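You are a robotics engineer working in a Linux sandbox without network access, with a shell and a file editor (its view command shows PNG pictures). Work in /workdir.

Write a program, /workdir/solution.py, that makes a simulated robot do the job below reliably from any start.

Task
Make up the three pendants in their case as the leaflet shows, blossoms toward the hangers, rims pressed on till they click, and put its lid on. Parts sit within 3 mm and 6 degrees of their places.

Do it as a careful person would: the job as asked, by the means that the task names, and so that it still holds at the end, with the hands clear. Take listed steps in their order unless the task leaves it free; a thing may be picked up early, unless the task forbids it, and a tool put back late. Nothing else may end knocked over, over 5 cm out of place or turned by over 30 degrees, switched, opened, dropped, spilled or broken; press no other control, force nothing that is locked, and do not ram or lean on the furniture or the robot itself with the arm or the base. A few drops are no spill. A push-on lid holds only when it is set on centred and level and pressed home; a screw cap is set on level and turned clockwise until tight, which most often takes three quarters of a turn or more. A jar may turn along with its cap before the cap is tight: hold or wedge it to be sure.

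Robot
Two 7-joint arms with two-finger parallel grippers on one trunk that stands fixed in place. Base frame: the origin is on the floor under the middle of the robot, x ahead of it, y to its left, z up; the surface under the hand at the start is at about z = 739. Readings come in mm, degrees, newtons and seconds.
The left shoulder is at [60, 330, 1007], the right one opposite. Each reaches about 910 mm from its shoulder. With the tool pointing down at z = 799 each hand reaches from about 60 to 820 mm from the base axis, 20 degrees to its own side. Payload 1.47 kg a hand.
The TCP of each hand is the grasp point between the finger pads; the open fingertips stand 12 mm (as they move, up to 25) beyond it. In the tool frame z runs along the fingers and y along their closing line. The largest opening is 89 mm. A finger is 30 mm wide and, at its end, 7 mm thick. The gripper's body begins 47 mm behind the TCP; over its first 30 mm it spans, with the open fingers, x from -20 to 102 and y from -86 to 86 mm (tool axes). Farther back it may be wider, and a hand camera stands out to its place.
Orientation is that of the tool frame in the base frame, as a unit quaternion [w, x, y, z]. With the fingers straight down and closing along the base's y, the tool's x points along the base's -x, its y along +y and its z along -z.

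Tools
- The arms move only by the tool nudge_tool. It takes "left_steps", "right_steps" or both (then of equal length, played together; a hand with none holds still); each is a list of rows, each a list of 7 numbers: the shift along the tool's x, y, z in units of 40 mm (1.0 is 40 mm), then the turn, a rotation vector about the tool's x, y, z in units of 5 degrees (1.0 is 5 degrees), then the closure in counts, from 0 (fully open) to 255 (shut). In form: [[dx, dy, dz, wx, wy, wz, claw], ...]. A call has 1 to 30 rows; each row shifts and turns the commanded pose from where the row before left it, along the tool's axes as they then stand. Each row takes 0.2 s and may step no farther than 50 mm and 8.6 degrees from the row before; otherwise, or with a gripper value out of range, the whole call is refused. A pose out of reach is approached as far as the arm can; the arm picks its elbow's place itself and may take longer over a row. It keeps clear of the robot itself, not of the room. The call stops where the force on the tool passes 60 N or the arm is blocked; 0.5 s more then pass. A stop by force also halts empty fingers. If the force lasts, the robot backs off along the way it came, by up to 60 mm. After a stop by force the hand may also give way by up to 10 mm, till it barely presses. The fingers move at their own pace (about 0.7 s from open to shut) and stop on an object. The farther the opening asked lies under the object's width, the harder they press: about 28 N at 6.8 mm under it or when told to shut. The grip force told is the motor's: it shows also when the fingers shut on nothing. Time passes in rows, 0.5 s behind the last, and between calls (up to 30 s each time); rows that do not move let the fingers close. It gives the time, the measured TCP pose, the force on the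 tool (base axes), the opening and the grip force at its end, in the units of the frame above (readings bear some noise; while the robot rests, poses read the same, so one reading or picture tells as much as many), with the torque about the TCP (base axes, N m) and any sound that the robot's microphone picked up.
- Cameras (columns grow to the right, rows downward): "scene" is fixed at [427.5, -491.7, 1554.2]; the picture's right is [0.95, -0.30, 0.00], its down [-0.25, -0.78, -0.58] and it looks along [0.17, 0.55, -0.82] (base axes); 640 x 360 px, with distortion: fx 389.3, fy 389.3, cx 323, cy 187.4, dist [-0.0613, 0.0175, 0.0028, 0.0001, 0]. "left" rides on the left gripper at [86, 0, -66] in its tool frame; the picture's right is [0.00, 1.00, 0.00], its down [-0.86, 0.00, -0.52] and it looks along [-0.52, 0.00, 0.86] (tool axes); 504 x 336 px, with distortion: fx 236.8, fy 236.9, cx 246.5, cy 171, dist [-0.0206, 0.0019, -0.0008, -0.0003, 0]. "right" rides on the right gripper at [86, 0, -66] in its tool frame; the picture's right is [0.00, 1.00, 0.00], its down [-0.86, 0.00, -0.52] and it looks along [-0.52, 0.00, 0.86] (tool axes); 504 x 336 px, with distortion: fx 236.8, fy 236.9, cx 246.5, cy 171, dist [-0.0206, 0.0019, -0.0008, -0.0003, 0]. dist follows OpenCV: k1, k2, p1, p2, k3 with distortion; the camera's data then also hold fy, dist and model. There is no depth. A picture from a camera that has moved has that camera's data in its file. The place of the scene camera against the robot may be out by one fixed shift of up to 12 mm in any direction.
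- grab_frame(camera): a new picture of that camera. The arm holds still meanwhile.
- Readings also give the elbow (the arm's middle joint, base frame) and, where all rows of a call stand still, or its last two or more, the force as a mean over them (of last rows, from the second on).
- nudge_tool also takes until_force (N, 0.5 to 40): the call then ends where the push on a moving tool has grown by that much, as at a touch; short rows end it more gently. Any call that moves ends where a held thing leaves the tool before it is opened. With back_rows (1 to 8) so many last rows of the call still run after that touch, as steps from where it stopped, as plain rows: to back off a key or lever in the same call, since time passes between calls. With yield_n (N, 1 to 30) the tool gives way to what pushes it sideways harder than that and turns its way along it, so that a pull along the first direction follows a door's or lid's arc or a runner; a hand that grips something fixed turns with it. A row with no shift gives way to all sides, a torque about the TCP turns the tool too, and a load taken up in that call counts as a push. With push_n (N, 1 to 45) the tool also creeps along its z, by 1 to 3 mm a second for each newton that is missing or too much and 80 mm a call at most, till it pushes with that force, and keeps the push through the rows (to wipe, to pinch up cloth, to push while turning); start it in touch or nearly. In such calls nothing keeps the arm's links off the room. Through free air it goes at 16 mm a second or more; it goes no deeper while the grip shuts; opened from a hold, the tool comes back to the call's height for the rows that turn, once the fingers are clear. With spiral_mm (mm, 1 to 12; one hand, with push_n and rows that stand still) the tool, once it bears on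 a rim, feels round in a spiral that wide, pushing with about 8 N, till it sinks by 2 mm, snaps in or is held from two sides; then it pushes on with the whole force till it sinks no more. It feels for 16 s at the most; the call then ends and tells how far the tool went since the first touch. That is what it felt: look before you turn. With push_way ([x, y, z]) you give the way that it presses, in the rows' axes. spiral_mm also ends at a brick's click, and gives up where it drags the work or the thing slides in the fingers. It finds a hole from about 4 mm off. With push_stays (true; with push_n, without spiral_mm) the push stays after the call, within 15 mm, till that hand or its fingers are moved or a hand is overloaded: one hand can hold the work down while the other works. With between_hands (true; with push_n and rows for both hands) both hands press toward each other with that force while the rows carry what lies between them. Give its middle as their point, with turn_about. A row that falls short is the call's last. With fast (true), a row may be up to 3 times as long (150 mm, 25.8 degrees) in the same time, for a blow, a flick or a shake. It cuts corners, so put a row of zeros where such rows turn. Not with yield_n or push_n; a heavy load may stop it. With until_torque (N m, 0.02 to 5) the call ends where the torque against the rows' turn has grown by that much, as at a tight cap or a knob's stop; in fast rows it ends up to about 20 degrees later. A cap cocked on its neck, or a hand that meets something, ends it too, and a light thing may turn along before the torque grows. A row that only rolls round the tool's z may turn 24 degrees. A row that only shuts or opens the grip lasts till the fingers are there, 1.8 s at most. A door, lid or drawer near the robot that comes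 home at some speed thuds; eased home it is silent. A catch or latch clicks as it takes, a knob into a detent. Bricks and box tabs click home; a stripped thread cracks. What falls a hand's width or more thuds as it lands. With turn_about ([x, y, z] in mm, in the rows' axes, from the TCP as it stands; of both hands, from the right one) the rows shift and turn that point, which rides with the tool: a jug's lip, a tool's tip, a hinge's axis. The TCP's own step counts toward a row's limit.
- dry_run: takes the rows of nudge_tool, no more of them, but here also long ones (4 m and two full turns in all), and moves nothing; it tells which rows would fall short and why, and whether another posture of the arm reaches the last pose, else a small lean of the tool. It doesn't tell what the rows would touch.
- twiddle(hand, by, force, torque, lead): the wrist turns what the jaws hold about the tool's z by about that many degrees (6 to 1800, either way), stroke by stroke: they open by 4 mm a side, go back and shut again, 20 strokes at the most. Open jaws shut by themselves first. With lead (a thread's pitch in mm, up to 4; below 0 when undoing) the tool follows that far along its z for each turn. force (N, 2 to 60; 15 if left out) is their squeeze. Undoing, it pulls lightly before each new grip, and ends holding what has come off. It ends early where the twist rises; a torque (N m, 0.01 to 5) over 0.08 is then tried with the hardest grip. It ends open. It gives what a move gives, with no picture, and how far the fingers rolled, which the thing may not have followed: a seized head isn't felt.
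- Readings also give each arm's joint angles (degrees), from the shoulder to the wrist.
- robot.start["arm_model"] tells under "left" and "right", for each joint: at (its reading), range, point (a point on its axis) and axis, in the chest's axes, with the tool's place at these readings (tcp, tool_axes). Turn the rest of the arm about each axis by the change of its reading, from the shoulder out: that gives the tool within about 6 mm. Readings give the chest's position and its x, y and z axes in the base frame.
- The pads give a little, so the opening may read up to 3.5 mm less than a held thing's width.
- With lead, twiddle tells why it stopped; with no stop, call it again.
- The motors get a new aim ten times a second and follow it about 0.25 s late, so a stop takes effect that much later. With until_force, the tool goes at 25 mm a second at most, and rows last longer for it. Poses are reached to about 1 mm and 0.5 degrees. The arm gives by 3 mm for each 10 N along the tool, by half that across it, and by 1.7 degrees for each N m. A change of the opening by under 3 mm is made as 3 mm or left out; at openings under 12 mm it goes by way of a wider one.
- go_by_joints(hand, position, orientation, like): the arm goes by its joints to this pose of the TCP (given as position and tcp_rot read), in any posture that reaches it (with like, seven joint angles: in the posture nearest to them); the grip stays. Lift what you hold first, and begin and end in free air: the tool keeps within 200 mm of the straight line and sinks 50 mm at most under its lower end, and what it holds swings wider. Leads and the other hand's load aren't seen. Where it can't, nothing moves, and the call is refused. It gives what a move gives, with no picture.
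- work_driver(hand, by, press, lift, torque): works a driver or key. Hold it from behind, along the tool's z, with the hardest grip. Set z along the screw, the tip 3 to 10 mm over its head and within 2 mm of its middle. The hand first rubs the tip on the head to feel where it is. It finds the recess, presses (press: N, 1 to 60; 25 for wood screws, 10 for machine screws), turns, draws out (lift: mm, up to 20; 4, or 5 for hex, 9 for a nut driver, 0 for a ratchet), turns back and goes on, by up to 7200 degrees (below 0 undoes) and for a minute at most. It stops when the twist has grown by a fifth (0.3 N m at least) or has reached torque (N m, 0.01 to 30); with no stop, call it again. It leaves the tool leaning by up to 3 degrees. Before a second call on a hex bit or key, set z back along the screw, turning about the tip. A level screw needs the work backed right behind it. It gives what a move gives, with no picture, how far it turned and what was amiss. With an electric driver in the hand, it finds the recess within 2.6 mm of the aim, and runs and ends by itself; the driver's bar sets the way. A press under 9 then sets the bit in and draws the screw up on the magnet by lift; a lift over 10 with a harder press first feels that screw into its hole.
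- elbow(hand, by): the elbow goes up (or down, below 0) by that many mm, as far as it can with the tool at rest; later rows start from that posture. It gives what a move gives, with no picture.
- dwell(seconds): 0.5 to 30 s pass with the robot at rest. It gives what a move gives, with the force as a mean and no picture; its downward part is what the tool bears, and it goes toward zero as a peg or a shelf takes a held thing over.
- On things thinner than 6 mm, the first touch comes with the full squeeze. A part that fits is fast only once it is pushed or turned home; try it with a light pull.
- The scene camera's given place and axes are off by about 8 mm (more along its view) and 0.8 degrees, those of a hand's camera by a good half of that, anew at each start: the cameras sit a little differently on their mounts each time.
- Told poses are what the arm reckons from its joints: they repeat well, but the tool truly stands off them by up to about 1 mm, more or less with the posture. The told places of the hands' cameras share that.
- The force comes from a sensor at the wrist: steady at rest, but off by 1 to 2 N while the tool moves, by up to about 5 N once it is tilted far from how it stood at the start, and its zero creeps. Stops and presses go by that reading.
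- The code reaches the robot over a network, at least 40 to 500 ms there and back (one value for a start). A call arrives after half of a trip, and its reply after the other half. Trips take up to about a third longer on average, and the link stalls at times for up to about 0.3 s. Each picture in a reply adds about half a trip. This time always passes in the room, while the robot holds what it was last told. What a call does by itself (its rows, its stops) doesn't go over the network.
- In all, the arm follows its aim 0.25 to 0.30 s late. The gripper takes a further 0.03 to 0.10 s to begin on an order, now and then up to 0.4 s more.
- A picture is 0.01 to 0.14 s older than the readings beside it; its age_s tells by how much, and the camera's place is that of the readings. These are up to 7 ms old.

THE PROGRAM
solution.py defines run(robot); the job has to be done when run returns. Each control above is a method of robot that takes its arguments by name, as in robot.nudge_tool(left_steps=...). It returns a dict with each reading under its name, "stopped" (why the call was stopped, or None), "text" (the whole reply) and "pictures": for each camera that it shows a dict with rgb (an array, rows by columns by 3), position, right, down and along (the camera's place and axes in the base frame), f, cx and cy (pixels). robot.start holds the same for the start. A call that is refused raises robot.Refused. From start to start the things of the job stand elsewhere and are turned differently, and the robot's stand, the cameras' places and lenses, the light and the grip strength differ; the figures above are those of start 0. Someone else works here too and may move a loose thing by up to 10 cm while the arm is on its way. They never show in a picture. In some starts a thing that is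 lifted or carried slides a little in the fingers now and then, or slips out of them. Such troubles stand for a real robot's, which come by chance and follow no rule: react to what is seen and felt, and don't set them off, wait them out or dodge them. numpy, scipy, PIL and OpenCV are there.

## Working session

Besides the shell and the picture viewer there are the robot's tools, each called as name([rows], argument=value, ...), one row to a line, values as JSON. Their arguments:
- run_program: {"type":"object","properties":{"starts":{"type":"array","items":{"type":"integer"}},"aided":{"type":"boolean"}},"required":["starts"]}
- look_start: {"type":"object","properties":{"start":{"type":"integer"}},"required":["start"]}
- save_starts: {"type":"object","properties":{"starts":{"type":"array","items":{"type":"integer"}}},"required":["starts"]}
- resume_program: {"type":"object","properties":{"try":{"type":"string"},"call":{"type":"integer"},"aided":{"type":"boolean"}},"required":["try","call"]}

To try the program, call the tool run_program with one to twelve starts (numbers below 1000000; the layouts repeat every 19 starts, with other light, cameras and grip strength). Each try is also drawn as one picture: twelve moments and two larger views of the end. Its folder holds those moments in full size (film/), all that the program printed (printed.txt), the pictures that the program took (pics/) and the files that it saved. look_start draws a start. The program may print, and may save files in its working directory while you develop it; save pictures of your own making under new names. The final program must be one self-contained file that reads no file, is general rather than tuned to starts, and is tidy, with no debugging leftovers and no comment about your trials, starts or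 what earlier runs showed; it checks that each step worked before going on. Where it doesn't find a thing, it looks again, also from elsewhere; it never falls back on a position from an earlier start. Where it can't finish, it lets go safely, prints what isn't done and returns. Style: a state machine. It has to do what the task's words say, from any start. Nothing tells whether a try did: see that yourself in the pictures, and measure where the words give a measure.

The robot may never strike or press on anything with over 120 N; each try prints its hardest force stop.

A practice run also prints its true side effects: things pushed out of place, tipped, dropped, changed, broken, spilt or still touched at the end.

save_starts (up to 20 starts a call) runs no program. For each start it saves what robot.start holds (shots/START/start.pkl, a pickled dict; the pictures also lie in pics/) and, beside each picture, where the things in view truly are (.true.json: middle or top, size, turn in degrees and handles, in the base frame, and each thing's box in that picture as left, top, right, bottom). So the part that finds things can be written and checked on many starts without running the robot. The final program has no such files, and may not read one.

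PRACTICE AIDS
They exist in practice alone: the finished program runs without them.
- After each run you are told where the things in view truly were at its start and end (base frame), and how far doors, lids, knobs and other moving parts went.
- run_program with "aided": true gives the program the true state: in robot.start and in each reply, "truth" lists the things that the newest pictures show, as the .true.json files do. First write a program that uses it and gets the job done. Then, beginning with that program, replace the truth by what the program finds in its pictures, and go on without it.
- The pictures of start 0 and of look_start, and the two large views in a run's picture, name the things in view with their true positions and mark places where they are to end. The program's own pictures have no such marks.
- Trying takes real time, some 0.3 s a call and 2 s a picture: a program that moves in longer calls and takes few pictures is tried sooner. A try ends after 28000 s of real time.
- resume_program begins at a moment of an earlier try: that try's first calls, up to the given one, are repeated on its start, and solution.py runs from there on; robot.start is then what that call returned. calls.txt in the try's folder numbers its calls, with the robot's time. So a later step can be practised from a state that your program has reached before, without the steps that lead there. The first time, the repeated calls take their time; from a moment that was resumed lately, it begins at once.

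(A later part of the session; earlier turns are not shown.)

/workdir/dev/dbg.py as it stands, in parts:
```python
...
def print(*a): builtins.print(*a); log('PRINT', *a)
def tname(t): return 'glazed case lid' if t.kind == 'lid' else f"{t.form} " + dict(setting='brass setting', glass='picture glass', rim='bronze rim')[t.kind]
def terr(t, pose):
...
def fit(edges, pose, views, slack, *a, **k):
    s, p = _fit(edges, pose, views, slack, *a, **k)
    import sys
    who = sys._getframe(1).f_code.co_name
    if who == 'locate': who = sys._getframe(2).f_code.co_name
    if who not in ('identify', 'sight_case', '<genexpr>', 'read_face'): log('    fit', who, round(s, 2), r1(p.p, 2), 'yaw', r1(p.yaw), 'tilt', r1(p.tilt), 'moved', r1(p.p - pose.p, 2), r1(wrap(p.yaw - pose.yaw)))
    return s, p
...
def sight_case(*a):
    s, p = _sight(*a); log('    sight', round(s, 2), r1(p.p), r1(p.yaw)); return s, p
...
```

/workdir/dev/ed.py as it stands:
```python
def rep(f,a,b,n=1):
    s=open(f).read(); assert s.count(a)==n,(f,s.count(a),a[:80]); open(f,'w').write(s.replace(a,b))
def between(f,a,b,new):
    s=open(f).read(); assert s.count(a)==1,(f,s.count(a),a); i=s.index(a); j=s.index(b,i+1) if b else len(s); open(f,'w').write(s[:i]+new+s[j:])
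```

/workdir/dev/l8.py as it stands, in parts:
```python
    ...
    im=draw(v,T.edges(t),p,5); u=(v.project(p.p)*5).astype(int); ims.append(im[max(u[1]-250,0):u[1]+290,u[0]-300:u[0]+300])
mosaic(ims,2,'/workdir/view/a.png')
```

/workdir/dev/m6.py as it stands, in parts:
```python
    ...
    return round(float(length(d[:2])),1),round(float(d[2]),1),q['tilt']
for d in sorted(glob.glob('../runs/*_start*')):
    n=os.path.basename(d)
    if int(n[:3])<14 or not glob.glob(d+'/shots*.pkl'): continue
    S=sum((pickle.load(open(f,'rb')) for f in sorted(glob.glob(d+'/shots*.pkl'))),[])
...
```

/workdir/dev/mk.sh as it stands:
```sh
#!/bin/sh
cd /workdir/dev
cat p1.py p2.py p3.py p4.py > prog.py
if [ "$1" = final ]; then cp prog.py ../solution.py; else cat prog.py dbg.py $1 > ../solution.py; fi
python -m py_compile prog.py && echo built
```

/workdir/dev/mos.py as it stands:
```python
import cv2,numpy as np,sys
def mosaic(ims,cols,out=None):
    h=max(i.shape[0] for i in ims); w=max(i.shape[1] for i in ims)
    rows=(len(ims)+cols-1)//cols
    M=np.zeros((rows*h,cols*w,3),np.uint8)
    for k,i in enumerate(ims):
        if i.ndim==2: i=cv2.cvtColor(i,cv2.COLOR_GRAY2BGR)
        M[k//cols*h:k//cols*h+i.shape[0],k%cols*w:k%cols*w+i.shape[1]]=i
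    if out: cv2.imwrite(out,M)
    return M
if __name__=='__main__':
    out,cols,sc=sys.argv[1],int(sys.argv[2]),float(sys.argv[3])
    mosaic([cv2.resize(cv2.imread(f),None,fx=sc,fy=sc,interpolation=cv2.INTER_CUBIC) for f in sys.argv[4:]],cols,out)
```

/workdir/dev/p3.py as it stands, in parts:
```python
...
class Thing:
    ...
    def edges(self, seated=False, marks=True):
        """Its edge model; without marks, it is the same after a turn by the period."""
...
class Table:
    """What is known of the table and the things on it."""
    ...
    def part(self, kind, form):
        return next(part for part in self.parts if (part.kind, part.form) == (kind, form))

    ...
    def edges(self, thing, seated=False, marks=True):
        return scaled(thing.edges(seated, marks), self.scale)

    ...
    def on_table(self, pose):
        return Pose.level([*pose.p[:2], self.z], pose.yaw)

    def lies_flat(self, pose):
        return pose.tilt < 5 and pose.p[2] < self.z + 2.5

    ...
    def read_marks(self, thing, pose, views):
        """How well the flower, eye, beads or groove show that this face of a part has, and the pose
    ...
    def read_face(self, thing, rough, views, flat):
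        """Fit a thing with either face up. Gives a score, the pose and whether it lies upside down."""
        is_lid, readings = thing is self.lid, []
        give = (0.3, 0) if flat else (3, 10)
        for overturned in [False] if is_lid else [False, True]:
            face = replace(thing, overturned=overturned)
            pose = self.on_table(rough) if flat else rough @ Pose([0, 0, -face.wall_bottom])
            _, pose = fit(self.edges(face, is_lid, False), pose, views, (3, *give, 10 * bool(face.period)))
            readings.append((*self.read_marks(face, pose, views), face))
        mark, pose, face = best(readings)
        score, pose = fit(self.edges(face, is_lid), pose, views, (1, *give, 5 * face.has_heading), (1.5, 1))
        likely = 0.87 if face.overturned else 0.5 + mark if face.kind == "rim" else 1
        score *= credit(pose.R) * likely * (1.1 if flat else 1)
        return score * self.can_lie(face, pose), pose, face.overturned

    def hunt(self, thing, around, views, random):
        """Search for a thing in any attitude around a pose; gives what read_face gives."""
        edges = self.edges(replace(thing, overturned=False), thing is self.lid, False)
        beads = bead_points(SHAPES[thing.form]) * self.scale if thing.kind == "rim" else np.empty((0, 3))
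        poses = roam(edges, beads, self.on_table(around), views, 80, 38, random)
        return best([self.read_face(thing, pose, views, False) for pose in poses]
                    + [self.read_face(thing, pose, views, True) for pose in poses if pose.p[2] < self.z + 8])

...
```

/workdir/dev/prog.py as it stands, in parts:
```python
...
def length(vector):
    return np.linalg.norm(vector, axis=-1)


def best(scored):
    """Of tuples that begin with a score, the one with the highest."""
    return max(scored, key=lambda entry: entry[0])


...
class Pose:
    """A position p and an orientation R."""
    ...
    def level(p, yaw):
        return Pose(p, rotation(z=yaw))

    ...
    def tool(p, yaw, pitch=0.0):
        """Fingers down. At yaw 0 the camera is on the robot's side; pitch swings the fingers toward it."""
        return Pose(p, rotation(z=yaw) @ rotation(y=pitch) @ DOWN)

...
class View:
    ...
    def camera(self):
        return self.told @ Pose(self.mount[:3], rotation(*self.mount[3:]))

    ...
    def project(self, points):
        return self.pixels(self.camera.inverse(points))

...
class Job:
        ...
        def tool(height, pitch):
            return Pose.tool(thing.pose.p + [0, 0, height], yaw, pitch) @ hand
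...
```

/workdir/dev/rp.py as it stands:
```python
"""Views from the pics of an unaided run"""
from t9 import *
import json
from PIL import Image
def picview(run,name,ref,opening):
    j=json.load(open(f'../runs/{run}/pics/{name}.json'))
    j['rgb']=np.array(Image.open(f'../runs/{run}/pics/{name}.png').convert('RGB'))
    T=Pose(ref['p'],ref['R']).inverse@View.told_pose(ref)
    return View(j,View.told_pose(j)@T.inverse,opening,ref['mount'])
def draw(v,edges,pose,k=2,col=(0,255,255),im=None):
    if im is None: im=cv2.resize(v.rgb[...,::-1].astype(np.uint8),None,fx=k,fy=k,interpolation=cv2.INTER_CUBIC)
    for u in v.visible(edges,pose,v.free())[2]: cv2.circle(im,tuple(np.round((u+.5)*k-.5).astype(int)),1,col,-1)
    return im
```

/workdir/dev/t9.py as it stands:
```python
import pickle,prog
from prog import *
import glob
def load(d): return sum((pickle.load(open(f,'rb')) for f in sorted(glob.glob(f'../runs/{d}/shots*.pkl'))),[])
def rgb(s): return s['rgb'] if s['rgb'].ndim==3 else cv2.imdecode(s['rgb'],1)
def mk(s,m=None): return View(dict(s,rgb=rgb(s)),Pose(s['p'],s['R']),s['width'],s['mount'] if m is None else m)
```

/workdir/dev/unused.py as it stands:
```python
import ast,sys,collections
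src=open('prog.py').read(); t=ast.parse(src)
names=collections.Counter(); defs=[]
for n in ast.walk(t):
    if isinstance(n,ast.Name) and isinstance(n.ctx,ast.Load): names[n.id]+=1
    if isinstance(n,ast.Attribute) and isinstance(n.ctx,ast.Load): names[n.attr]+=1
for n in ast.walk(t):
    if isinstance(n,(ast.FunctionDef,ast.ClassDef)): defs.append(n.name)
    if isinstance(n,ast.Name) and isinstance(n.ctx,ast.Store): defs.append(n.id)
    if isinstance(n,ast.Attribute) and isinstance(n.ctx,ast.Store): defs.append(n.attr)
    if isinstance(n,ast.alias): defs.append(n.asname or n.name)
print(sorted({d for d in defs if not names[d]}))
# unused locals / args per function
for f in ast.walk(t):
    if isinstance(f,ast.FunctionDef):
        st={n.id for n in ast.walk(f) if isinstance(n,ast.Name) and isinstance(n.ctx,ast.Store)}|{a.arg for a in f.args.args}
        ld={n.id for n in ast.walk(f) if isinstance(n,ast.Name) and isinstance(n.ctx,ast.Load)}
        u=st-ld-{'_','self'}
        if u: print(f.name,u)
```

```bash
cd /workdir/dev; cat > ov1.py <<'E'
from rp import *
from mos import mosaic
S=load('031_start212'); s=S[113]; V=[mk(x) for x in S[110:114]]
T=Table(s['z']); T.scale=s['scale']; T.case=Pose(*s['case']); t=T.part('rim','square')
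sc,p,ov=T.hunt(t,Pose(*s['last']),V,np.random.default_rng(0)); print(sc,ov)
for o in (False,True):
    f=replace(t,overturned=o); s1,q=fit(T.edges(f),T.on_table(p),V,(3,.3,0,10)); print(o,s1,T.read_marks(f,q,V)[0],[round(T.read_marks(f,q,[v])[0],2) for v in V])
ims=[]
for v in V:
    u=v.project(p.p[None])[0].astype(int); im=v.rgb[max(u[1]-40,0):u[1]+40,u[0]-40:u[0]+40,::-1].astype(np.uint8); ims.append(cv2.resize(im,(320,320),interpolation=cv2.INTER_CUBIC))
mosaic(ims,4,'/workdir/view/a.png')
E
python3 ov1.py; grep -h "SCORE hunt.*over" ../runs/0[23]*/log.txt | wc -l;  grep "SCORE hunt.*over" ../runs/0[23]*/log.txt | cut -c1-120
```

```text
0.50065295701398 True
False 0.5908604110164144 0.44757405 [np.float32(0.47), np.float32(0.26), np.float32(0.27), np.float32(0.79)]
True 0.5235344515983045 0.4925442978529643 [np.float64(0.47), np.float64(0.57), np.float64(0.5), np.float64(0.29)]
2
../runs/027_start86/log.txt:    SCORE hunt 0.4 over ([-1.0, -1.1], -1.3, 4.7, 'tilt', 18.6, 17)
../runs/031_start212/log.txt:    SCORE hunt 0.5 over ([0.1, -0.2], 0.1, 0.1, 'tilt', 0.0, 0)
```

View /workdir/view/a.png

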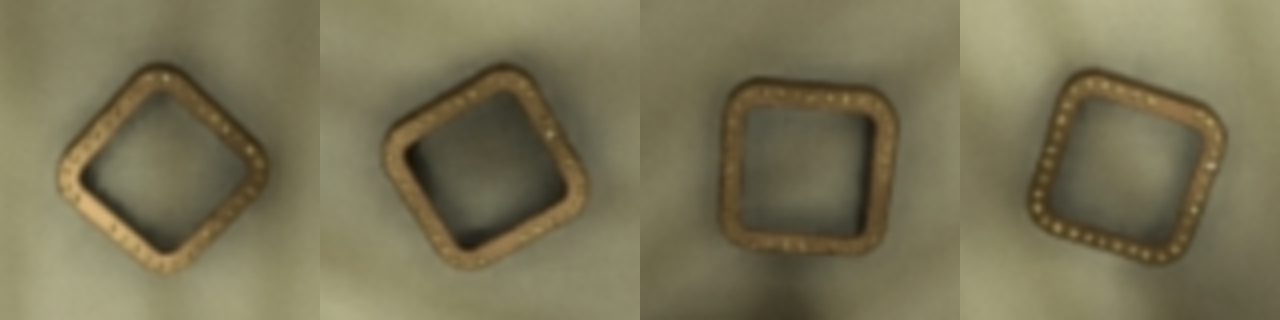

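```bash
cd /workdir/dev; cat > ov2.py <<'E'
from rp import *
import glob,os
for d in sorted(glob.glob('../runs/*_start*')):
    n=os.path.basename(d)
    if int(n[:3])<14 or not glob.glob(d+'/shots*.pkl'): continue
    S=load(n); H=[i for i,s in enumerate(S) if s['tag']=='hunt']; c=0
    for k in range(0,len(H)-3,4):
        s=S[H[k+3]]
        if H[k+3]-H[k]!=3 or 'rim' not in s['thing'] or not s['truth'] or 'poses' not in s: continue
        c+=1
        if c>5: break
        T=Table(s['z']); T.scale=s['scale']; T.case=Pose(*s['case'])
        for t,p,dn in zip(T.things,s['poses'],s['done']): t.pose=p and Pose(*p); t.done=dn
        t=[t for t in T.things if str(t)==s['thing']][0]; V=[mk(S[i]) for i in H[k:k+4]]
        sc,p,ov=T.hunt(t,Pose(*s['last']),V,np.random.default_rng(0))
        q=[x for x in s['truth'] if x['name']==t.form+' bronze rim']
        if not q or length((p.p-q[0]['centre'])[:2])>6: continue
        o=[]
        for f in (False,True):
            f=replace(t,overturned=f); s1,P=fit(T.edges(f),p,V,(3,.3,0,10) if T.lies_flat(p) else (3,3,10,10)); o+=[s1,T.read_marks(f,P,V)[0]]
            if not f.overturned: o.append(max(T.read_marks(f,P,[v])[0] for v in V))
        print(n,H[k],t,'tilt',q[0]['tilt'],'dist',round(np.mean([length(v.camera.p-p.p) for v in V])),'up fit %.2f beads %.2f max %.2f | down fit %.2f groove %.2f'%tuple(o),'OVER'*ov,flush=True)
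E
timeout 550 python3 ov2.py
```

```text
014_start12 123 oval rim tilt 0 dist 160 up fit 0.59 beads 0.64 max 0.73 | down fit 0.40 groove 0.18 
014_start12 132 square rim tilt 0 dist 189 up fit 0.55 beads 0.69 max 0.86 | down fit 0.40 groove 0.18 
014_start12 144 round rim tilt 0 dist 160 up fit 0.57 beads 0.68 max 0.78 | down fit 0.38 groove 0.19 
014_start16 128 square rim tilt 180 dist 192 up fit 0.47 beads 0.06 max 0.11 | down fit 0.52 groove 0.51 OVER
014_start16 135 oval rim tilt 30 dist 175 up fit 0.32 beads 0.92 max 0.98 | down fit 0.22 groove 0.07 
014_start16 151 square rim tilt 180 dist 184 up fit 0.46 beads 0.12 max 0.27 | down fit 0.50 groove 0.56 OVER
014_start16 155 oval rim tilt 30 dist 213 up fit 0.36 beads 0.92 max 1.00 | down fit 0.27 groove 0.15 
014_start16 171 oval rim tilt 30 dist 213 up fit 0.34 beads 0.95 max 1.00 | down fit 0.28 groove 0.15 
014_start17 169 oval rim tilt 0 dist 156 up fit 0.52 beads 0.92 max 0.98 | down fit 0.30 groove -0.00 
014_start17 178 square rim tilt 0 dist 158 up fit 0.55 beads 0.89 max 0.92 | down fit 0.28 groove 0.10 
014_start17 187 round rim tilt 0 dist 157 up fit 0.53 beads 0.92 max 0.99 | down fit 0.28 groove 0.02 
015_start11 144 square rim tilt 23 dist 156 up fit 0.27 beads 0.91 max 0.93 | down fit 0.09 groove -0.12 
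015_start11 149 square rim tilt 0 dist 182 up fit 0.61 beads 0.75 max 0.88 | down fit 0.46 groove 0.29 
015_start11 156 oval rim tilt 19 dist 180 up fit 0.48 beads 0.91 max 0.92 | down fit 0.32 groove 0.03 
015_start11 161 oval rim tilt 0 dist 186 up fit 0.64 beads 0.76 max 0.90 | down fit 0.49 groove 0.29 
015_start11 178 round rim tilt 20 dist 155 up fit 0.40 beads 0.98 max 1.00 | down fit 0.24 groove -0.05 
015_start16 152 square rim tilt 30 dist 169 up fit 0.41 beads 0.92 max 0.94 | down fit 0.17 groove -0.09 
015_start16 157 square rim tilt 0 dist 180 up fit 0.56 beads 0.73 max 0.89 | down fit 0.42 groove 0.23 
015_start16 169 oval rim tilt 22 dist 155 up fit 0.32 beads 0.99 max 1.00 | down fit 0.16 groove -0.10 
015_start16 174 oval rim tilt 22 dist 154 up fit 0.32 beads 0.97 max 0.99 | down fit 0.16 groove -0.08 
015_start16 190 oval rim tilt 22 dist 155 up fit 0.34 beads 0.98 max 1.00 | down fit 0.21 groove -0.06 
015_start2 163 square rim tilt 180 dist 184 up fit 0.43 beads 0.28 max 0.33 | down fit 0.48 groove 0.37 OVER
015_start2 170 oval rim tilt 20 dist 162 up fit 0.42 beads 0.99 max 1.00 | down fit 0.22 groove -0.09 
015_start2 175 oval rim tilt 0 dist 167 up fit 0.60 beads 0.84 max 0.95 | down fit 0.42 groove 0.23 
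015_start2 185 square rim tilt 180 dist 181 up fit 0.44 beads 0.12 max 0.17 | down fit 0.49 groove 0.37 OVER
015_start2 190 square rim tilt 0 dist 179 up fit 0.53 beads 0.70 max 0.89 | down fit 0.44 groove 0.28 
015_start6 127 square rim tilt 180 dist 201 up fit 0.49 beads 0.11 max 0.18 | down fit 0.52 groove 0.52 OVER
015_start6 132 square rim tilt 180 dist 185 up fit 0.50 beads 0.08 max 0.10 | down fit 0.51 groove 0.52 OVER
015_start6 137 square rim tilt 0 dist 183 up fit 0.57 beads 0.66 max 0.85 | down fit 0.44 groove 0.28 
015_start6 149 oval rim tilt 0 dist 160 up fit 0.51 beads 0.89 max 0.96 | down fit 0.30 groove 0.04 
015_start6 154 oval rim tilt 0 dist 184 up fit 0.59 beads 0.70 max 0.76 | down fit 0.49 groove 0.37 
016_start7 51 square rim tilt 180 dist 220 up fit 0.51 beads 0.40 max 0.47 | down fit 0.51 groove 0.52 OVER
016_start7 63 oval rim tilt 168 dist 179 up fit 0.46 beads 0.07 max 0.13 | down fit 0.51 groove 0.46 OVER
016_start9 34 round rim tilt 180 dist 177 up fit 0.45 beads 0.03 max 0.05 | down fit 0.52 groove 0.55 OVER
016_start9 52 oval rim tilt 180 dist 178 up fit 0.51 beads 0.01 max 0.02 | down fit 0.50 groove 0.49 OVER
017_start7 55 oval rim tilt 0 dist 179 up fit 0.48 beads 0.07 max 0.14 | down fit 0.53 groove 0.49 OVER
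023_start60 75 square rim tilt 0 dist 166 up fit 0.60 beads 0.85 max 0.88 | down fit 0.35 groove 0.14 
024_start68 64 oval rim tilt 0 dist 191 up fit 0.58 beads 0.75 max 0.98 | down fit 0.40 groove 0.16 
027_start86 118 round rim tilt 0 dist 193 up fit 0.54 beads 0.79 max 0.92 | down fit 0.40 groove 0.04 
029_start204 81 square rim tilt 0 dist 198 up fit 0.62 beads 0.36 max 0.45 | down fit 0.50 groove 0.40 
030_start207 70 round rim tilt 0 dist 250 up fit 0.57 beads 0.73 max 0.83 | down fit 0.49 groove 0.39 
031_start212 98 round rim tilt 0 dist 180 up fit 0.50 beads 0.96 max 0.98 | down fit 0.38 groove 0.17 
031_start212 110 square rim tilt 0 dist 222 up fit 0.59 beads 0.45 max 0.79 | down fit 0.52 groove 0.49 OVER
031_start212 120 square rim tilt 0 dist 184 up fit 0.57 beads 0.61 max 0.81 | down fit 0.47 groove 0.33 
```

```bash
cd /workdir/dev; grep -A1 "SCORE hunt.*over" ../runs/027_start86/log.txt | cut -c1-150; python3 - <<'E'
from ed import *
rep('p3.py','''            _, pose = fit(self.edges(face, is_lid, False), pose, views, (3, *give, 10 * bool(face.period)))
            readings.append((*self.read_marks(face, pose, views), face))
        mark, pose, face = best(readings)
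''','''            edges = self.edges(face, is_lid, marks=False)
            score, pose = fit(edges, pose, views, (3, *give, 10 * bool(face.period)))
            mark, pose = self.read_marks(face, pose, views)
            readings.append((mark + 2.5 * score * (face.kind == "rim"), mark, pose, face))
        _, mark, pose, face = best(readings)
''')
E
./mk.sh; timeout 550 python3 ov2.py | awk '{print $1,$2,$3,$6,$NF}' | awk '($4>90)!=($5=="OVER")'
```

```text
    SCORE hunt 0.4 over ([-1.0, -1.1], -1.3, 4.7, 'tilt', 18.6, 17)
    HUNT oval setting h 8.2 in case [-42.7, 61.6, 8.3] from last 45.4 done False
built
017_start7 55 oval 0 OVER
```

```bash
cd /workdir/dev; python3 - <<'E'
from rp import *
from mos import mosaic
S=load('017_start7'); s=S[58]; V=[mk(x) for x in S[55:59]]
q=[x for x in s['truth'] if x['name']=='oval bronze rim'][0]; print(q)
ims=[]
for v in V:
    u=v.project(np.array(q['centre'])[None])[0].astype(int); im=v.rgb[max(u[1]-50,0):u[1]+50,u[0]-50:u[0]+50,::-1].astype(np.uint8); ims.append(cv2.resize(im,(320,320),interpolation=cv2.INTER_CUBIC))
mosaic(ims,4,'/workdir/view/a.png')
E
```

```text
{'name': 'oval bronze rim', 'centre': [624.0, -249.0, 741.0], 'size': [38.0, 49.0, 9.0], 'yaw': 46.0, 'tilt': 0, 'foot_top_z': [737.0, 746.0]}
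```

View /workdir/view/a.png

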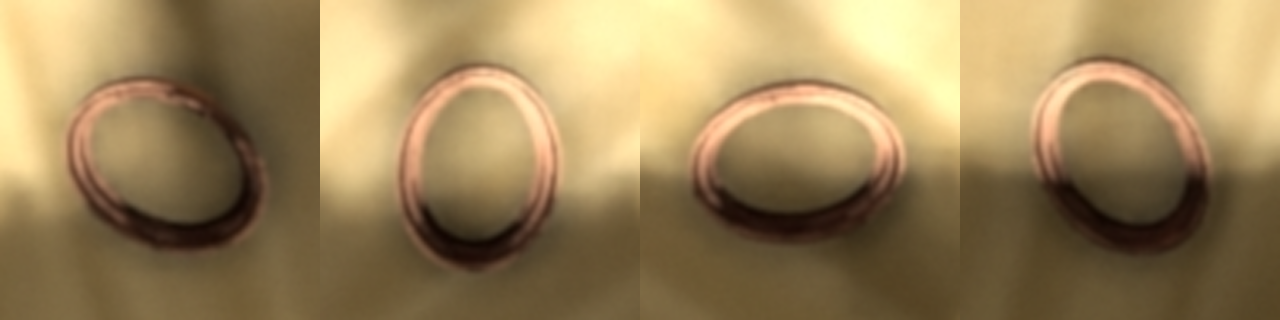

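```bash
cd /workdir/dev; ./mk.sh final; awk 'length>110' ../solution.py; python3 unused.py; cp ../solution.py final_v2.py; grep -n "open(\|pickle\|truth" ../solution.py; wc -l ../solution.py
```

```text
built
['_', '__call__', '__init__', '__matmul__', '__str__', 'align', 'check', 'find', 'finish', 'insert', 'pick', 'recover', 'set_down', 'survey']
straight {'points'}
keep {'normals'}
free {'points'}
1861 ../solution.py
```

run_program(starts=[300,301,302,303,304,305])

```text
start 300: the program ran to its end; ended at 494 s after 284 calls; force stops 0; side effects: none; picture: runs/032_start300/film.png
truly, at the start (base frame, mm): pendant case middle [580.0, -11.0, 755.0], turned -80.0 degrees; oval brass setting middle [375.0, 82.0, 747.0], turned -154.0 degrees; oval picture glass middle [716.0, -301.0, 748.0], turned -86.0 degrees; round brass setting middle [457.0, 62.0, 747.0], turned -152.0 degrees; round picture glass middle [600.0, 208.0, 748.0], turned -50.0 degrees; square brass setting middle [689.0, 230.0, 747.0], turned 150.0 degrees; square picture glass middle [485.0, -80.0, 748.0], turned -83.0 degrees; glazed case lid middle [749.0, 47.0, 767.0], turned -79.0 degrees; oval bronze rim middle [622.0, -266.0, 747.0], turned -168.0 degrees; round bronze rim middle [703.0, -193.0, 747.0], turned 78.0 degrees; square bronze rim middle [504.0, 170.0, 747.0], turned -159.0 degrees; purple painted pane middle [594.0, -422.0, 790.0], turned -86.0 degrees; blue painted pane middle [633.0, -419.0, 790.0], turned -86.0 degrees; red painted pane middle [672.0, -416.0, 790.0], turned -86.0 degrees
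truly, at the end (base frame, mm): pendant case middle [580.0, -11.0, 755.0], turned -81.0 degrees; oval brass setting middle [569.0, 58.0, 768.0], turned -82.0 degrees; oval picture glass middle [563.0, 57.0, 774.0], turned -82.0 degrees; round brass setting middle [581.0, -11.0, 768.0], turned -80.0 degrees; round picture glass middle [574.0, -11.0, 774.0], turned -80.0 degrees; square brass setting middle [592.0, -80.0, 768.0], turned -79.0 degrees; square picture glass middle [586.0, -81.0, 774.0], turned -79.0 degrees; glazed case lid middle [581.0, -10.0, 783.0], turned -80.0 degrees; oval bronze rim middle [563.0, 57.0, 774.0], turned 98.0 degrees; round bronze rim middle [574.0, -12.0, 774.0], turned 89.0 degrees; square bronze rim middle [586.0, -81.0, 774.0], turned -169.0 degrees; purple painted pane middle [594.0, -422.0, 790.0], turned -86.0 degrees; brown carton right bottom flap middle [461.0, 671.0, 747.0], turned to -0.0 degrees (shut 90.0, open 0.0); brown carton back bottom flap middle [455.0, 701.0, 753.0], turned to 0.0 degrees (shut 90.0, open 0.0); red tape gun middle [592.0, 497.0, 771.0], turned 9.0 degrees; blue painted pane middle [633.0, -419.0, 790.0], turned -86.0 degrees
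truly, parts that move: brown carton right bottom flap turns from 90 (shut) to 0 (open) degrees: -0 at the start, -0 to -0 on the way, -0 at the end; brown carton back bottom flap turns from 90 (shut) to 0 (open) degrees: 0 at the start, 0 to 0 on the way, 0 at the end; brown carton right wall turns from 90 (shut) to 0 (open) degrees: 2 at the start, 2 to 2 on the way, 2 at the end; brown carton right top flap turns from 90 (shut) to 0 (open) degrees: -0 at the start, -0 to -0 on the way, -0 at the end; brown carton back wall turns from 90 (shut) to 0 (open) degrees: 178 at the start, 178 to 178 on the way, 178 at the end
insert: something slipped out of the left hand
The pendants are made up and the lid is on.

start 301: the program ran to its end; ended at 517 s after 288 calls; force stops 0; side effects: none; picture: runs/032_start301/film.png
truly, at the start (base frame, mm): pendant case middle [480.0, -144.0, 755.0], turned -130.0 degrees; oval brass setting middle [613.0, 101.0, 746.0], turned -143.0 degrees; oval picture glass middle [582.0, -353.0, 748.0], turned -62.0 degrees; round brass setting middle [316.0, -206.0, 746.0], turned 61.0 degrees; round picture glass middle [713.0, -210.0, 748.0], turned -106.0 degrees; square brass setting middle [521.0, 149.0, 746.0], turned 150.0 degrees; square picture glass middle [458.0, 69.0, 748.0], turned 62.0 degrees; glazed case lid middle [733.0, -28.0, 766.0], turned 88.0 degrees; oval bronze rim middle [641.0, -256.0, 747.0], turned -86.0 degrees; round bronze rim middle [488.0, -379.0, 747.0], turned 20.0 degrees; square bronze rim middle [699.0, 175.0, 747.0], turned -167.0 degrees; purple painted pane middle [525.0, -562.0, 790.0], turned -91.0 degrees; blue painted pane middle [565.0, -563.0, 790.0],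 turned -91.0 degrees; red painted pane middle [605.0, -563.0, 790.0], turned -91.0 degrees; yellow painted pane middle [645.0, -564.0, 790.0], turned -91.0 degrees; pane rack middle [585.0, -563.0, 754.0], turned -91.0 degrees
truly, at the end (base frame, mm): pendant case middle [479.0, -144.0, 755.0], turned -130.0 degrees; oval brass setting middle [525.0, -91.0, 768.0], turned -129.0 degrees; oval picture glass middle [520.0, -87.0, 774.0], turned -129.0 degrees; round brass setting middle [479.0, -144.0, 768.0], turned -130.0 degrees; round picture glass middle [474.0, -140.0, 774.0], turned -130.0 degrees; square brass setting middle [435.0, -198.0, 768.0], turned -131.0 degrees; square picture glass middle [431.0, -193.0, 774.0], turned -131.0 degrees; glazed case lid middle [479.0, -144.0, 782.0], turned 50.0 degrees; oval bronze rim middle [520.0, -87.0, 774.0], turned -129.0 degrees; round bronze rim middle [474.0, -140.0, 774.0], turned 40.0 degrees; square bronze rim middle [430.0, -193.0, 774.0], turned -131.0 degrees; purple painted pane middle [525.0, -562.0, 790.0], turned -91.0 degrees; blue painted pane middle [565.0, -563.0, 790.0], turned -91.0 degrees; red painted pane middle [605.0, -563.0, 790.0], turned -91.0 degrees; pane rack middle [585.0, -563.0, 754.0], turned -91.0 degrees; red tape gun middle [600.0, 354.0, 771.0], turned 4.0 degrees
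truly, parts that move: brown carton right bottom flap turns from 90 (shut) to 0 (open) degrees: -0 at the start, -0 to -0 on the way, -0 at the end; brown carton back bottom flap turns from 90 (shut) to 0 (open) degrees: 0 at the start, 0 to 0 on the way, 0 at the end; brown carton right wall turns from 90 (shut) to 0 (open) degrees: 2 at the start, 2 to 2 on the way, 2 at the end; brown carton back wall turns from 90 (shut) to 0 (open) degrees: 178 at the start, 178 to 178 on the way, 178 at the end; brown carton right top flap turns from 90 (shut) to 0 (open) degrees: -0 at the start, -0 to -0 on the way, -0 at the end; brown carton back top flap turns from 90 (shut) to 0 (open) degrees: 0 at the start, 0 to 0 on the way, 0 at the end
The pendants are made up and the lid is on.

start 302: the program ran to its end; ended at 709 s after 341 calls; force stops 0; side effects: none; picture: runs/032_start302/film.png
truly, at the start (base frame, mm): pendant case middle [567.0, -2.0, 754.0], turned -81.0 degrees; oval brass setting middle [582.0, 202.0, 745.0], turned -142.0 degrees; oval picture glass middle [443.0, -25.0, 747.0], turned 87.0 degrees; round brass setting middle [434.0, -144.0, 745.0], turned 146.0 degrees; round picture glass middle [335.0, 7.0, 747.0], turned 179.0 degrees; square brass setting middle [399.0, 127.0, 745.0], turned -36.0 degrees; square picture glass middle [715.0, 291.0, 747.0], turned 125.0 degrees; glazed case lid middle [711.0, -57.0, 765.0], turned 95.0 degrees; oval bronze rim middle [493.0, -312.0, 746.0], turned -83.0 degrees; round bronze rim middle [612.0, -330.0, 746.0], turned -86.0 degrees; square bronze rim middle [708.0, 172.0, 746.0], turned 84.0 degrees; purple painted pane middle [596.0, -478.0, 790.0], turned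 -84.0 degrees; blue painted pane middle [636.0, -473.0, 790.0], turned -84.0 degrees; red painted pane middle [677.0, -469.0, 790.0], turned -84.0 degrees; yellow painted pane middle [717.0, -464.0, 790.0], turned -84.0 degrees; pane rack middle [656.0, -471.0, 754.0], turned -84.0 degrees
truly, at the end (base frame, mm): pendant case middle [567.0, -2.0, 754.0], turned -81.0 degrees; oval brass setting middle [557.0, 66.0, 767.0], turned -81.0 degrees; oval picture glass middle [551.0, 65.0, 772.0], turned -82.0 degrees; round brass setting middle [568.0, -1.0, 767.0], turned -84.0 degrees; round picture glass middle [561.0, -1.0, 772.0], turned -81.0 degrees; square brass setting middle [578.0, -69.0, 767.0], turned -82.0 degrees; square picture glass middle [572.0, -69.0, 772.0], turned -81.0 degrees; glazed case lid middle [567.0, -1.0, 780.0], turned 99.0 degrees; oval bronze rim middle [551.0, 65.0, 772.0], turned -81.0 degrees; round bronze rim middle [561.0, -2.0, 772.0], turned -48.0 degrees; square bronze rim middle [572.0, -69.0, 772.0], turned 98.0 degrees; brown carton back bottom flap middle [415.0, 639.0, 752.0], turned to 0.0 degrees (shut 90.0, open 0.0); purple painted pane middle [596.0, -478.0, 790.0], turned -84.0 degrees; red tape gun middle [560.0, 441.0, 770.0], turned 11.0 degrees; brown carton back wall middle [503.0, 649.0, 752.0], turned to 178.0 degrees (shut 90.0, open 0.0); blue painted pane middle [636.0, -473.0, 790.0], turned -84.0 degrees
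truly, parts that move: brown carton right bottom flap turns from 90 (shut) to 0 (open) degrees: -0 at the start, -0 to -0 on the way, -0 at the end; brown carton back bottom flap turns from 90 (shut) to 0 (open) degrees: 0 at the start, 0 to 0 on the way, 0 at the end; brown carton right wall turns from 90 (shut) to 0 (open) degrees: 2 at the start, 2 to 2 on the way, 2 at the end; brown carton back wall turns from 90 (shut) to 0 (open) degrees: 178 at the start, 178 to 178 on the way, 178 at the end; brown carton right top flap turns from 90 (shut) to 0 (open) degrees: -0 at the start, -0 to -0 on the way, -0 at the end; brown carton back top flap turns from 90 (shut) to 0 (open) degrees: 0 at the start, 0 to 0 on the way, 0 at the end; brown carton front bottom flap turns from 90 (shut) to 0 (open) degrees: 0 at the start, 0 to 0 on the way, 0 at the end; brown carton left bottom flap turns from 90 (shut) to 0 (open) degrees: 0 at the start, 0 to 0 on the way, 0 at the end
aim: something slipped out of the left hand
The pendants are made up and the lid is on.

start 303: the program ran to its end; ended at 572 s after 315 calls; force stops 0; side effects: none; picture: runs/032_start303/film.png
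truly, at the start (base frame, mm): pendant case middle [644.0, 131.0, 757.0], turned -87.0 degrees; oval brass setting middle [548.0, 358.0, 748.0], turned -56.0 degrees; oval picture glass middle [676.0, -53.0, 750.0], turned 157.0 degrees; round brass setting middle [402.0, -25.0, 748.0], turned 141.0 degrees; round picture glass middle [533.0, 107.0, 750.0], turned 123.0 degrees; square brass setting middle [819.0, 308.0, 748.0], turned 41.0 degrees; square picture glass middle [500.0, 211.0, 750.0], turned 163.0 degrees; glazed case lid middle [787.0, 130.0, 767.0], turned -94.0 degrees; oval bronze rim middle [522.0, -199.0, 749.0], turned 101.0 degrees; round bronze rim middle [531.0, 7.0, 749.0], turned 85.0 degrees; square bronze rim middle [728.0, 289.0, 749.0], turned -34.0 degrees; purple painted pane middle [602.0, -303.0, 792.0], turned -92.0 degrees; blue painted pane middle [641.0, -305.0, 792.0], turned -92.0 degrees
truly, at the end (base frame, mm): pendant case middle [644.0, 130.0, 757.0], turned -88.0 degrees; oval brass setting middle [642.0, 195.0, 769.0], turned -88.0 degrees; oval picture glass middle [636.0, 195.0, 774.0], turned -89.0 degrees; round brass setting middle [645.0, 129.0, 769.0], turned -87.0 degrees; round picture glass middle [639.0, 129.0, 774.0], turned -87.0 degrees; square brass setting middle [647.0, 65.0, 769.0], turned -88.0 degrees; square picture glass middle [641.0, 65.0, 774.0], turned -88.0 degrees; glazed case lid middle [644.0, 130.0, 782.0], turned -88.0 degrees; oval bronze rim middle [636.0, 195.0, 774.0], turned 91.0 degrees; round bronze rim middle [639.0, 129.0, 774.0], turned 87.0 degrees; square bronze rim middle [641.0, 65.0, 774.0], turned 2.0 degrees; purple painted pane middle [602.0, -303.0, 792.0],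 turned -92.0 degrees; lantern base middle [660.0, -470.0, 806.0], turned -92.0 degrees; blue painted pane middle [641.0, -305.0, 792.0], turned -92.0 degrees; grooved post middle [665.0, -610.0, 803.0], turned -92.0 degrees; red painted pane middle [680.0, -306.0, 792.0], turned -92.0 degrees
The pendants are made up and the lid is on.

start 304: the program ran to its end; ended at 635 s after 327 calls; force stops 0; side effects: none; picture: runs/032_start304/film.png
truly, at the start (base frame, mm): pendant case middle [591.0, 15.0, 751.0], turned -89.0 degrees; oval brass setting middle [484.0, 48.0, 743.0], turned -98.0 degrees; oval picture glass middle [553.0, -183.0, 744.0], turned -114.0 degrees; round brass setting middle [456.0, -110.0, 743.0], turned 94.0 degrees; round picture glass middle [439.0, 236.0, 744.0], turned -178.0 degrees; square brass setting middle [634.0, 245.0, 743.0], turned -83.0 degrees; square picture glass middle [495.0, 261.0, 744.0], turned -100.0 degrees; glazed case lid middle [710.0, 13.0, 762.0], turned -84.0 degrees; oval bronze rim middle [728.0, -224.0, 743.0], turned 156.0 degrees; round bronze rim middle [486.0, -266.0, 743.0], turned -9.0 degrees; square bronze rim middle [699.0, 164.0, 743.0], turned -107.0 degrees; red tape gun middle [582.0, 516.0, 768.0], turned 9.0 degrees
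truly, at the end (base frame, mm): pendant case middle [586.0, 20.0, 751.0], turned -89.0 degrees; oval brass setting middle [586.0, 85.0, 764.0], turned -89.0 degrees; oval picture glass middle [580.0, 85.0, 769.0], turned -89.0 degrees; round brass setting middle [587.0, 21.0, 764.0], turned -90.0 degrees; round picture glass middle [580.0, 21.0, 769.0], turned -90.0 degrees; square brass setting middle [587.0, -46.0, 764.0], turned -89.0 degrees; square picture glass middle [581.0, -46.0, 769.0], turned -89.0 degrees; glazed case lid middle [586.0, 20.0, 777.0], turned -89.0 degrees; oval bronze rim middle [580.0, 85.0, 769.0], turned -89.0 degrees; round bronze rim middle [580.0, 21.0, 769.0], turned 21.0 degrees; square bronze rim middle [581.0, -47.0, 769.0], turned -179.0 degrees; purple painted pane middle [580.0, -404.0, 786.0], turned -86.0 degrees; brown carton right bottom flap middle [452.0, 690.0, 743.0], turned to -0.0 degrees (shut 90.0, open 0.0); red tape gun middle [582.0, 516.0, 768.0], turned 9.0 degrees; blue painted pane middle [619.0, -401.0, 786.0], turned -86.0 degrees; brown carton back bottom flap middle [446.0, 720.0, 750.0], turned to 0.0 degrees (shut 90.0, open 0.0)
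truly, parts that move: brown carton right bottom flap turns from 90 (shut) to 0 (open) degrees: -0 at the start, -0 to -0 on the way, -0 at the end; brown carton back bottom flap turns from 90 (shut) to 0 (open) degrees: 0 at the start, 0 to 0 on the way, 0 at the end; brown carton right wall turns from 90 (shut) to 0 (open) degrees: 2 at the start, 2 to 2 on the way, 2 at the end; brown carton back wall turns from 90 (shut) to 0 (open) degrees: 178 at the start, 178 to 178 on the way, 178 at the end
look: the oval rim is not where it was
The pendants are made up and the lid is on.

start 305: the program ran to its end; ended at 1714 s after 806 calls; force stops 0; side effects: none; picture: runs/032_start305/film.png
truly, at the start (base frame, mm): pendant case middle [603.0, -6.0, 761.0], turned -88.0 degrees; oval brass setting middle [606.0, 241.0, 752.0], turned 68.0 degrees; oval picture glass middle [454.0, -37.0, 754.0], turned 162.0 degrees; round brass setting middle [549.0, -194.0, 752.0], turned -117.0 degrees; round picture glass middle [435.0, 94.0, 754.0], turned 102.0 degrees; square brass setting middle [777.0, 287.0, 752.0], turned 178.0 degrees; square picture glass middle [491.0, 30.0, 754.0], turned 54.0 degrees; glazed case lid middle [755.0, -53.0, 772.0], turned -86.0 degrees; oval bronze rim middle [681.0, -279.0, 753.0], turned -88.0 degrees; round bronze rim middle [487.0, -340.0, 753.0], turned -28.0 degrees; square bronze rim middle [537.0, 330.0, 753.0], turned -63.0 degrees; purple painted pane middle [569.0, -407.0, 796.0], turned -92.0 degrees; blue painted pane middle [609.0, -409.0, 796.0], turned -92.0 degrees; red painted pane middle [648.0, -410.0, 796.0], turned -92.0 degrees; pane rack middle [628.0, -410.0, 760.0], turned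 -92.0 degrees; yellow painted pane middle [687.0, -412.0, 796.0], turned -92.0 degrees
truly, at the end (base frame, mm): pendant case middle [603.0, -6.0, 761.0], turned -88.0 degrees; oval brass setting middle [602.0, 61.0, 774.0], turned -89.0 degrees; oval picture glass middle [596.0, 61.0, 779.0], turned -87.0 degrees; round brass setting middle [604.0, -6.0, 774.0], turned -90.0 degrees; round picture glass middle [597.0, -6.0, 779.0], turned -89.0 degrees; square brass setting middle [605.0, -75.0, 774.0], turned -89.0 degrees; square picture glass middle [599.0, -75.0, 779.0], turned -90.0 degrees; glazed case lid middle [603.0, -6.0, 788.0], turned -88.0 degrees; oval bronze rim middle [596.0, 61.0, 779.0], turned -89.0 degrees; round bronze rim middle [597.0, -7.0, 779.0], turned -27.0 degrees; square bronze rim middle [599.0, -75.0, 779.0], turned -180.0 degrees; purple painted pane middle [569.0, -407.0, 796.0], turned -92.0 degrees; blue painted pane middle [609.0, -409.0, 796.0], turned -92.0 degrees; red painted pane middle [648.0, -410.0, 796.0], turned -92.0 degrees; pane rack middle [628.0, -410.0, 760.0], turned -92.0 degrees; lantern base middle [626.0, -571.0, 810.0], turned -94.0 degrees
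truly, parts that move: brown carton back bottom flap turns from 90 (shut) to 0 (open) degrees: 0 at the start, 0 to 0 on the way, 0 at the end; brown carton right wall turns from 90 (shut) to 0 (open) degrees: 2 at the start, 2 to 2 on the way, 2 at the end; brown carton right bottom flap turns from 90 (shut) to 0 (open) degrees: -0 at the start, -0 to -0 on the way, -0 at the end
aim: something slipped out of the right hand
aim: something slipped out of the right hand
aim: something slipped out of the left hand
aim: something slipped out of the right hand
look: the round rim is not where it was
aim: something slipped out of the left hand
hunt: the square rim is not where it was lost
insert: the lid did not go down
The pendants are made up and the lid is on.
```

```bash
cd /workdir/dev; grep "TRUE" ../runs/030_start209/log.txt | cut -c1-200; ls ../runs/032_start304/pics | wc -l; cat > trk.py <<'E'
"""Track the case through the pictures of an unaided run (uncalibrated camera)."""
import sys,glob,json
from rp import *
run=sys.argv[1]; c=Pose.level([float(x) for x in sys.argv[2:5]],float(sys.argv[5]))
S=load('031_start203'); ref={h:dict([s for s in S if s['hand']==h][-1],mount=np.zeros(6)) for h in('left','right')}
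for f in sorted(glob.glob(f'../runs/{run}/pics/*_[lr]*.png'),key=lambda f:int(f.split('/')[-1].split('_')[0])):
    n=f.split('/')[-1][:-4]
    try: v=picview(run,n,ref[n.split('_')[1]],40)
    except Exception as e: continue
    if length((v.camera.p-c.p))>260: continue
    s,p=sight_case(c,v,12)
    if s>0.4: print(n,round(s,2),p.p.round(1),round(p.yaw,1),'tool',v.tool.p.round())
E
python3 trk.py 032_start304 591 15 738.5 -89 | tail -62
```

```text
    TRUE seat-minus-thing oval setting ([-0.6, -0.5], -0.0, 0.0, 'tilt', 0.0, 0) [760.0, 768.0] case [591.0, 15.0, 751.0] -89.0
    TRUE seat-minus-thing round setting ([-0.5, -1.0], -0.0, 0.0, 'tilt', 0.0, 0) [760.0, 768.0] case [591.0, 15.0, 751.0] -89.0
    TRUE seat-minus-thing square setting ([-0.3, 0.5], -0.0, 0.0, 'tilt', 0.0, 0) [760.0, 768.0] case [591.0, 16.0, 751.0] -89.0
    TRUE seat-minus-thing oval glass ([-0.8, 0.4], 0.4, -1.0, 'tilt', 0.0, 0) [763.0, 775.0] case [591.0, 15.0, 751.0] -89.0
    TRUE seat-minus-thing round glass ([-0.7, -1.1], 0.4, 0.0, 'tilt', 0.0, 0) [763.0, 775.0] case [591.0, 15.0, 751.0] -89.0
    TRUE seat-minus-thing square glass ([-0.5, -0.6], 0.4, 0.0, 'tilt', 0.0, 0) [763.0, 775.0] case [591.0, 15.0, 751.0] -89.0
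    TRUE seat-minus-thing oval rim ([0.2, 0.4], 0.3, 0.0, 'tilt', 0.0, 0) [764.0, 774.0] case [591.0, 15.0, 751.0] -89.0
    TRUE seat-minus-thing round rim ([0.3, -1.1], -1.7, 0.0, 'tilt', 0.0, 0) [766.0, 775.0] case [587.0, 14.0, 751.0] -89.0
    TRUE seat-minus-thing round rim ([-0.7, -1.1], 0.3, 0.0, 'tilt', 0.0, 0) [764.0, 774.0] case [587.0, 14.0, 751.0] -89.0
    TRUE seat-minus-thing square rim ([-1.5, 0.4], 0.3, 0.0, 'tilt', 0.0, 0) [764.0, 774.0] case [587.0, 14.0, 751.0] -89.0
    TRUE seat-minus-thing lid ([0.0, -1.0], -0.0, 0.0, 'tilt', 0.0, 0) [754.0, 800.0] case [586.0, 14.0, 751.0] -89.0
204
037_right 0.55 [587.3  20.5 737.4] -89.3 tool [573.   9. 889.]
039_right 0.61 [588.1  19.6 738. ] -89.3 tool [557.  52. 832.]
042_right 0.49 [587.9  20.9 738.6] -89.2 tool [607. -23. 832.]
044_right 0.58 [588.   20.8 737.6] -88.9 tool [551.  -6. 848.]
047_right 0.54 [594.3  21.  738. ] -89.3 tool [568.  31. 832.]
049_right 0.48 [597.8  15.8 738.3] -89.3 tool [588.  45. 832.]
052_right 0.48 [597.7  16.5 738.4] -89.6 tool [591.  -0. 838.]
055_right 0.47 [585.2  14.4 738.2] -89.0 tool [593. -23. 851.]
057_right 0.55 [589.2   9.7 738.1] -89.3 tool [612.  10. 832.]
060_right 0.61 [589.6   9.2 738.5] -89.7 tool [572.  30. 838.]
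065_left 0.6 [592.8  20.1 739.9] -89.1 tool [573.  30. 891.]
068_left 0.54 [592.7  19.4 740.4] -89.1 tool [604.  64. 831.]
070_left 0.62 [593.5  20.  740.8] -89.0 tool [558. -13. 831.]
073_left 0.62 [592.3  20.4 739.6] -88.9 tool [549.  44. 848.]
075_left 0.61 [588.8  18.5 740.3] -89.0 tool [568.   8. 832.]
078_left 0.46 [587.7  14.4 740.5] -89.1 tool [590.  -5. 832.]
080_left 0.5 [587.5  14.9 740.9] -89.2 tool [590.  40. 838.]
083_left 0.57 [596.2  17.5 740.1] -89.0 tool [590.  64. 850.]
085_left 0.58 [594.7  12.6 740.3] -89.0 tool [611.  32. 832.]
088_left 0.64 [594.6  12.3 740.7] -89.0 tool [572.  10. 838.]
098_left 0.57 [591.7  20.5 737. ] -89.2 tool [478.  48. 786.]
100_left 0.61 [590.9  19.1 740.4] -89.0 tool [538.  82. 820.]
109_left 0.54 [590.6  18.8 740.1] -89.0 tool [551. 114. 820.]
111_left 0.59 [590.8  19.4 740. ] -89.0 tool [553.  50. 821.]
123_left 0.58 [591.1  19.5 740.3] -89.0 tool [541.  16. 820.]
131_left 0.58 [590.8  19.4 740.2] -89.0 tool [554.  48. 821.]
134_left 0.55 [591.1  20.  740.3] -88.9 tool [555. -16. 821.]
145_left 0.54 [591.6  20.1 740.5] -89.0 tool [542. -51. 820.]
153_left 0.5 [591.2  19.9 740.7] -89.0 tool [553. -19. 820.]
155_left 0.41 [590.6  19.8 739.9] -88.5 tool [555. -84. 820.]
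169_right 0.56 [591.2  20.6 737.7] -89.3 tool [538.  80. 819.]
177_right 0.49 [590.9  20.8 737.4] -89.2 tool [551. 114. 821.]
179_right 0.51 [591.2  21.  737.9] -89.3 tool [551.  49. 820.]
192_left 0.55 [591.1  19.7 740.5] -88.9 tool [540.  15. 819.]
202_left 0.56 [585.4  23.  740.1] -89.2 tool [551.  51. 820.]
204_left 0.53 [585.8  23.6 740.5] -89.3 tool [553. -12. 820.]
215_left 0.55 [586.2  23.6 740.6] -89.2 tool [537. -48. 818.]
223_left 0.54 [585.8  23.7 740.5] -89.2 tool [548. -16. 820.]
225_left 0.43 [586.1  24.  740.8] -89.3 tool [550. -80. 820.]
272_right 0.53 [586.5  24.2 737.5] -89.4 tool [534.  85. 818.]
286_right 0.45 [565.7  -6.2 708.1] -89.7 tool [548. 116. 821.]
288_right 0.46 [586.1  25.1 737.9] -89.5 tool [548.  52. 820.]
292_right 0.52 [583.3  23.9 737.9] -89.5 tool [536.  25. 820.]
294_right 0.4 [583.2  24.7 738.5] -89.7 tool [571. -28. 820.]
304_right 0.5 [583.6  24.6 737.9] -89.4 tool [543.  -5. 817.]
318_right 0.51 [583.6  24.2 737.9] -89.5 tool [537.  30. 821.]
333_left 0.49 [586.5  24.3 740.4] -89.2 tool [535. -46. 818.]
347_left 0.41 [584.7  23.4 740.4] -89.5 tool [569.  66. 820.]
349_left 0.49 [587.9  23.7 740.5] -89.6 tool [536.  11. 820.]
360_left 0.45 [585.1  23.4 745.7] -89.4 tool [513.  62. 848.]
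368_left 0.41 [585.2  24.3 763.1] -90.1 tool [583.  58. 855.]
```

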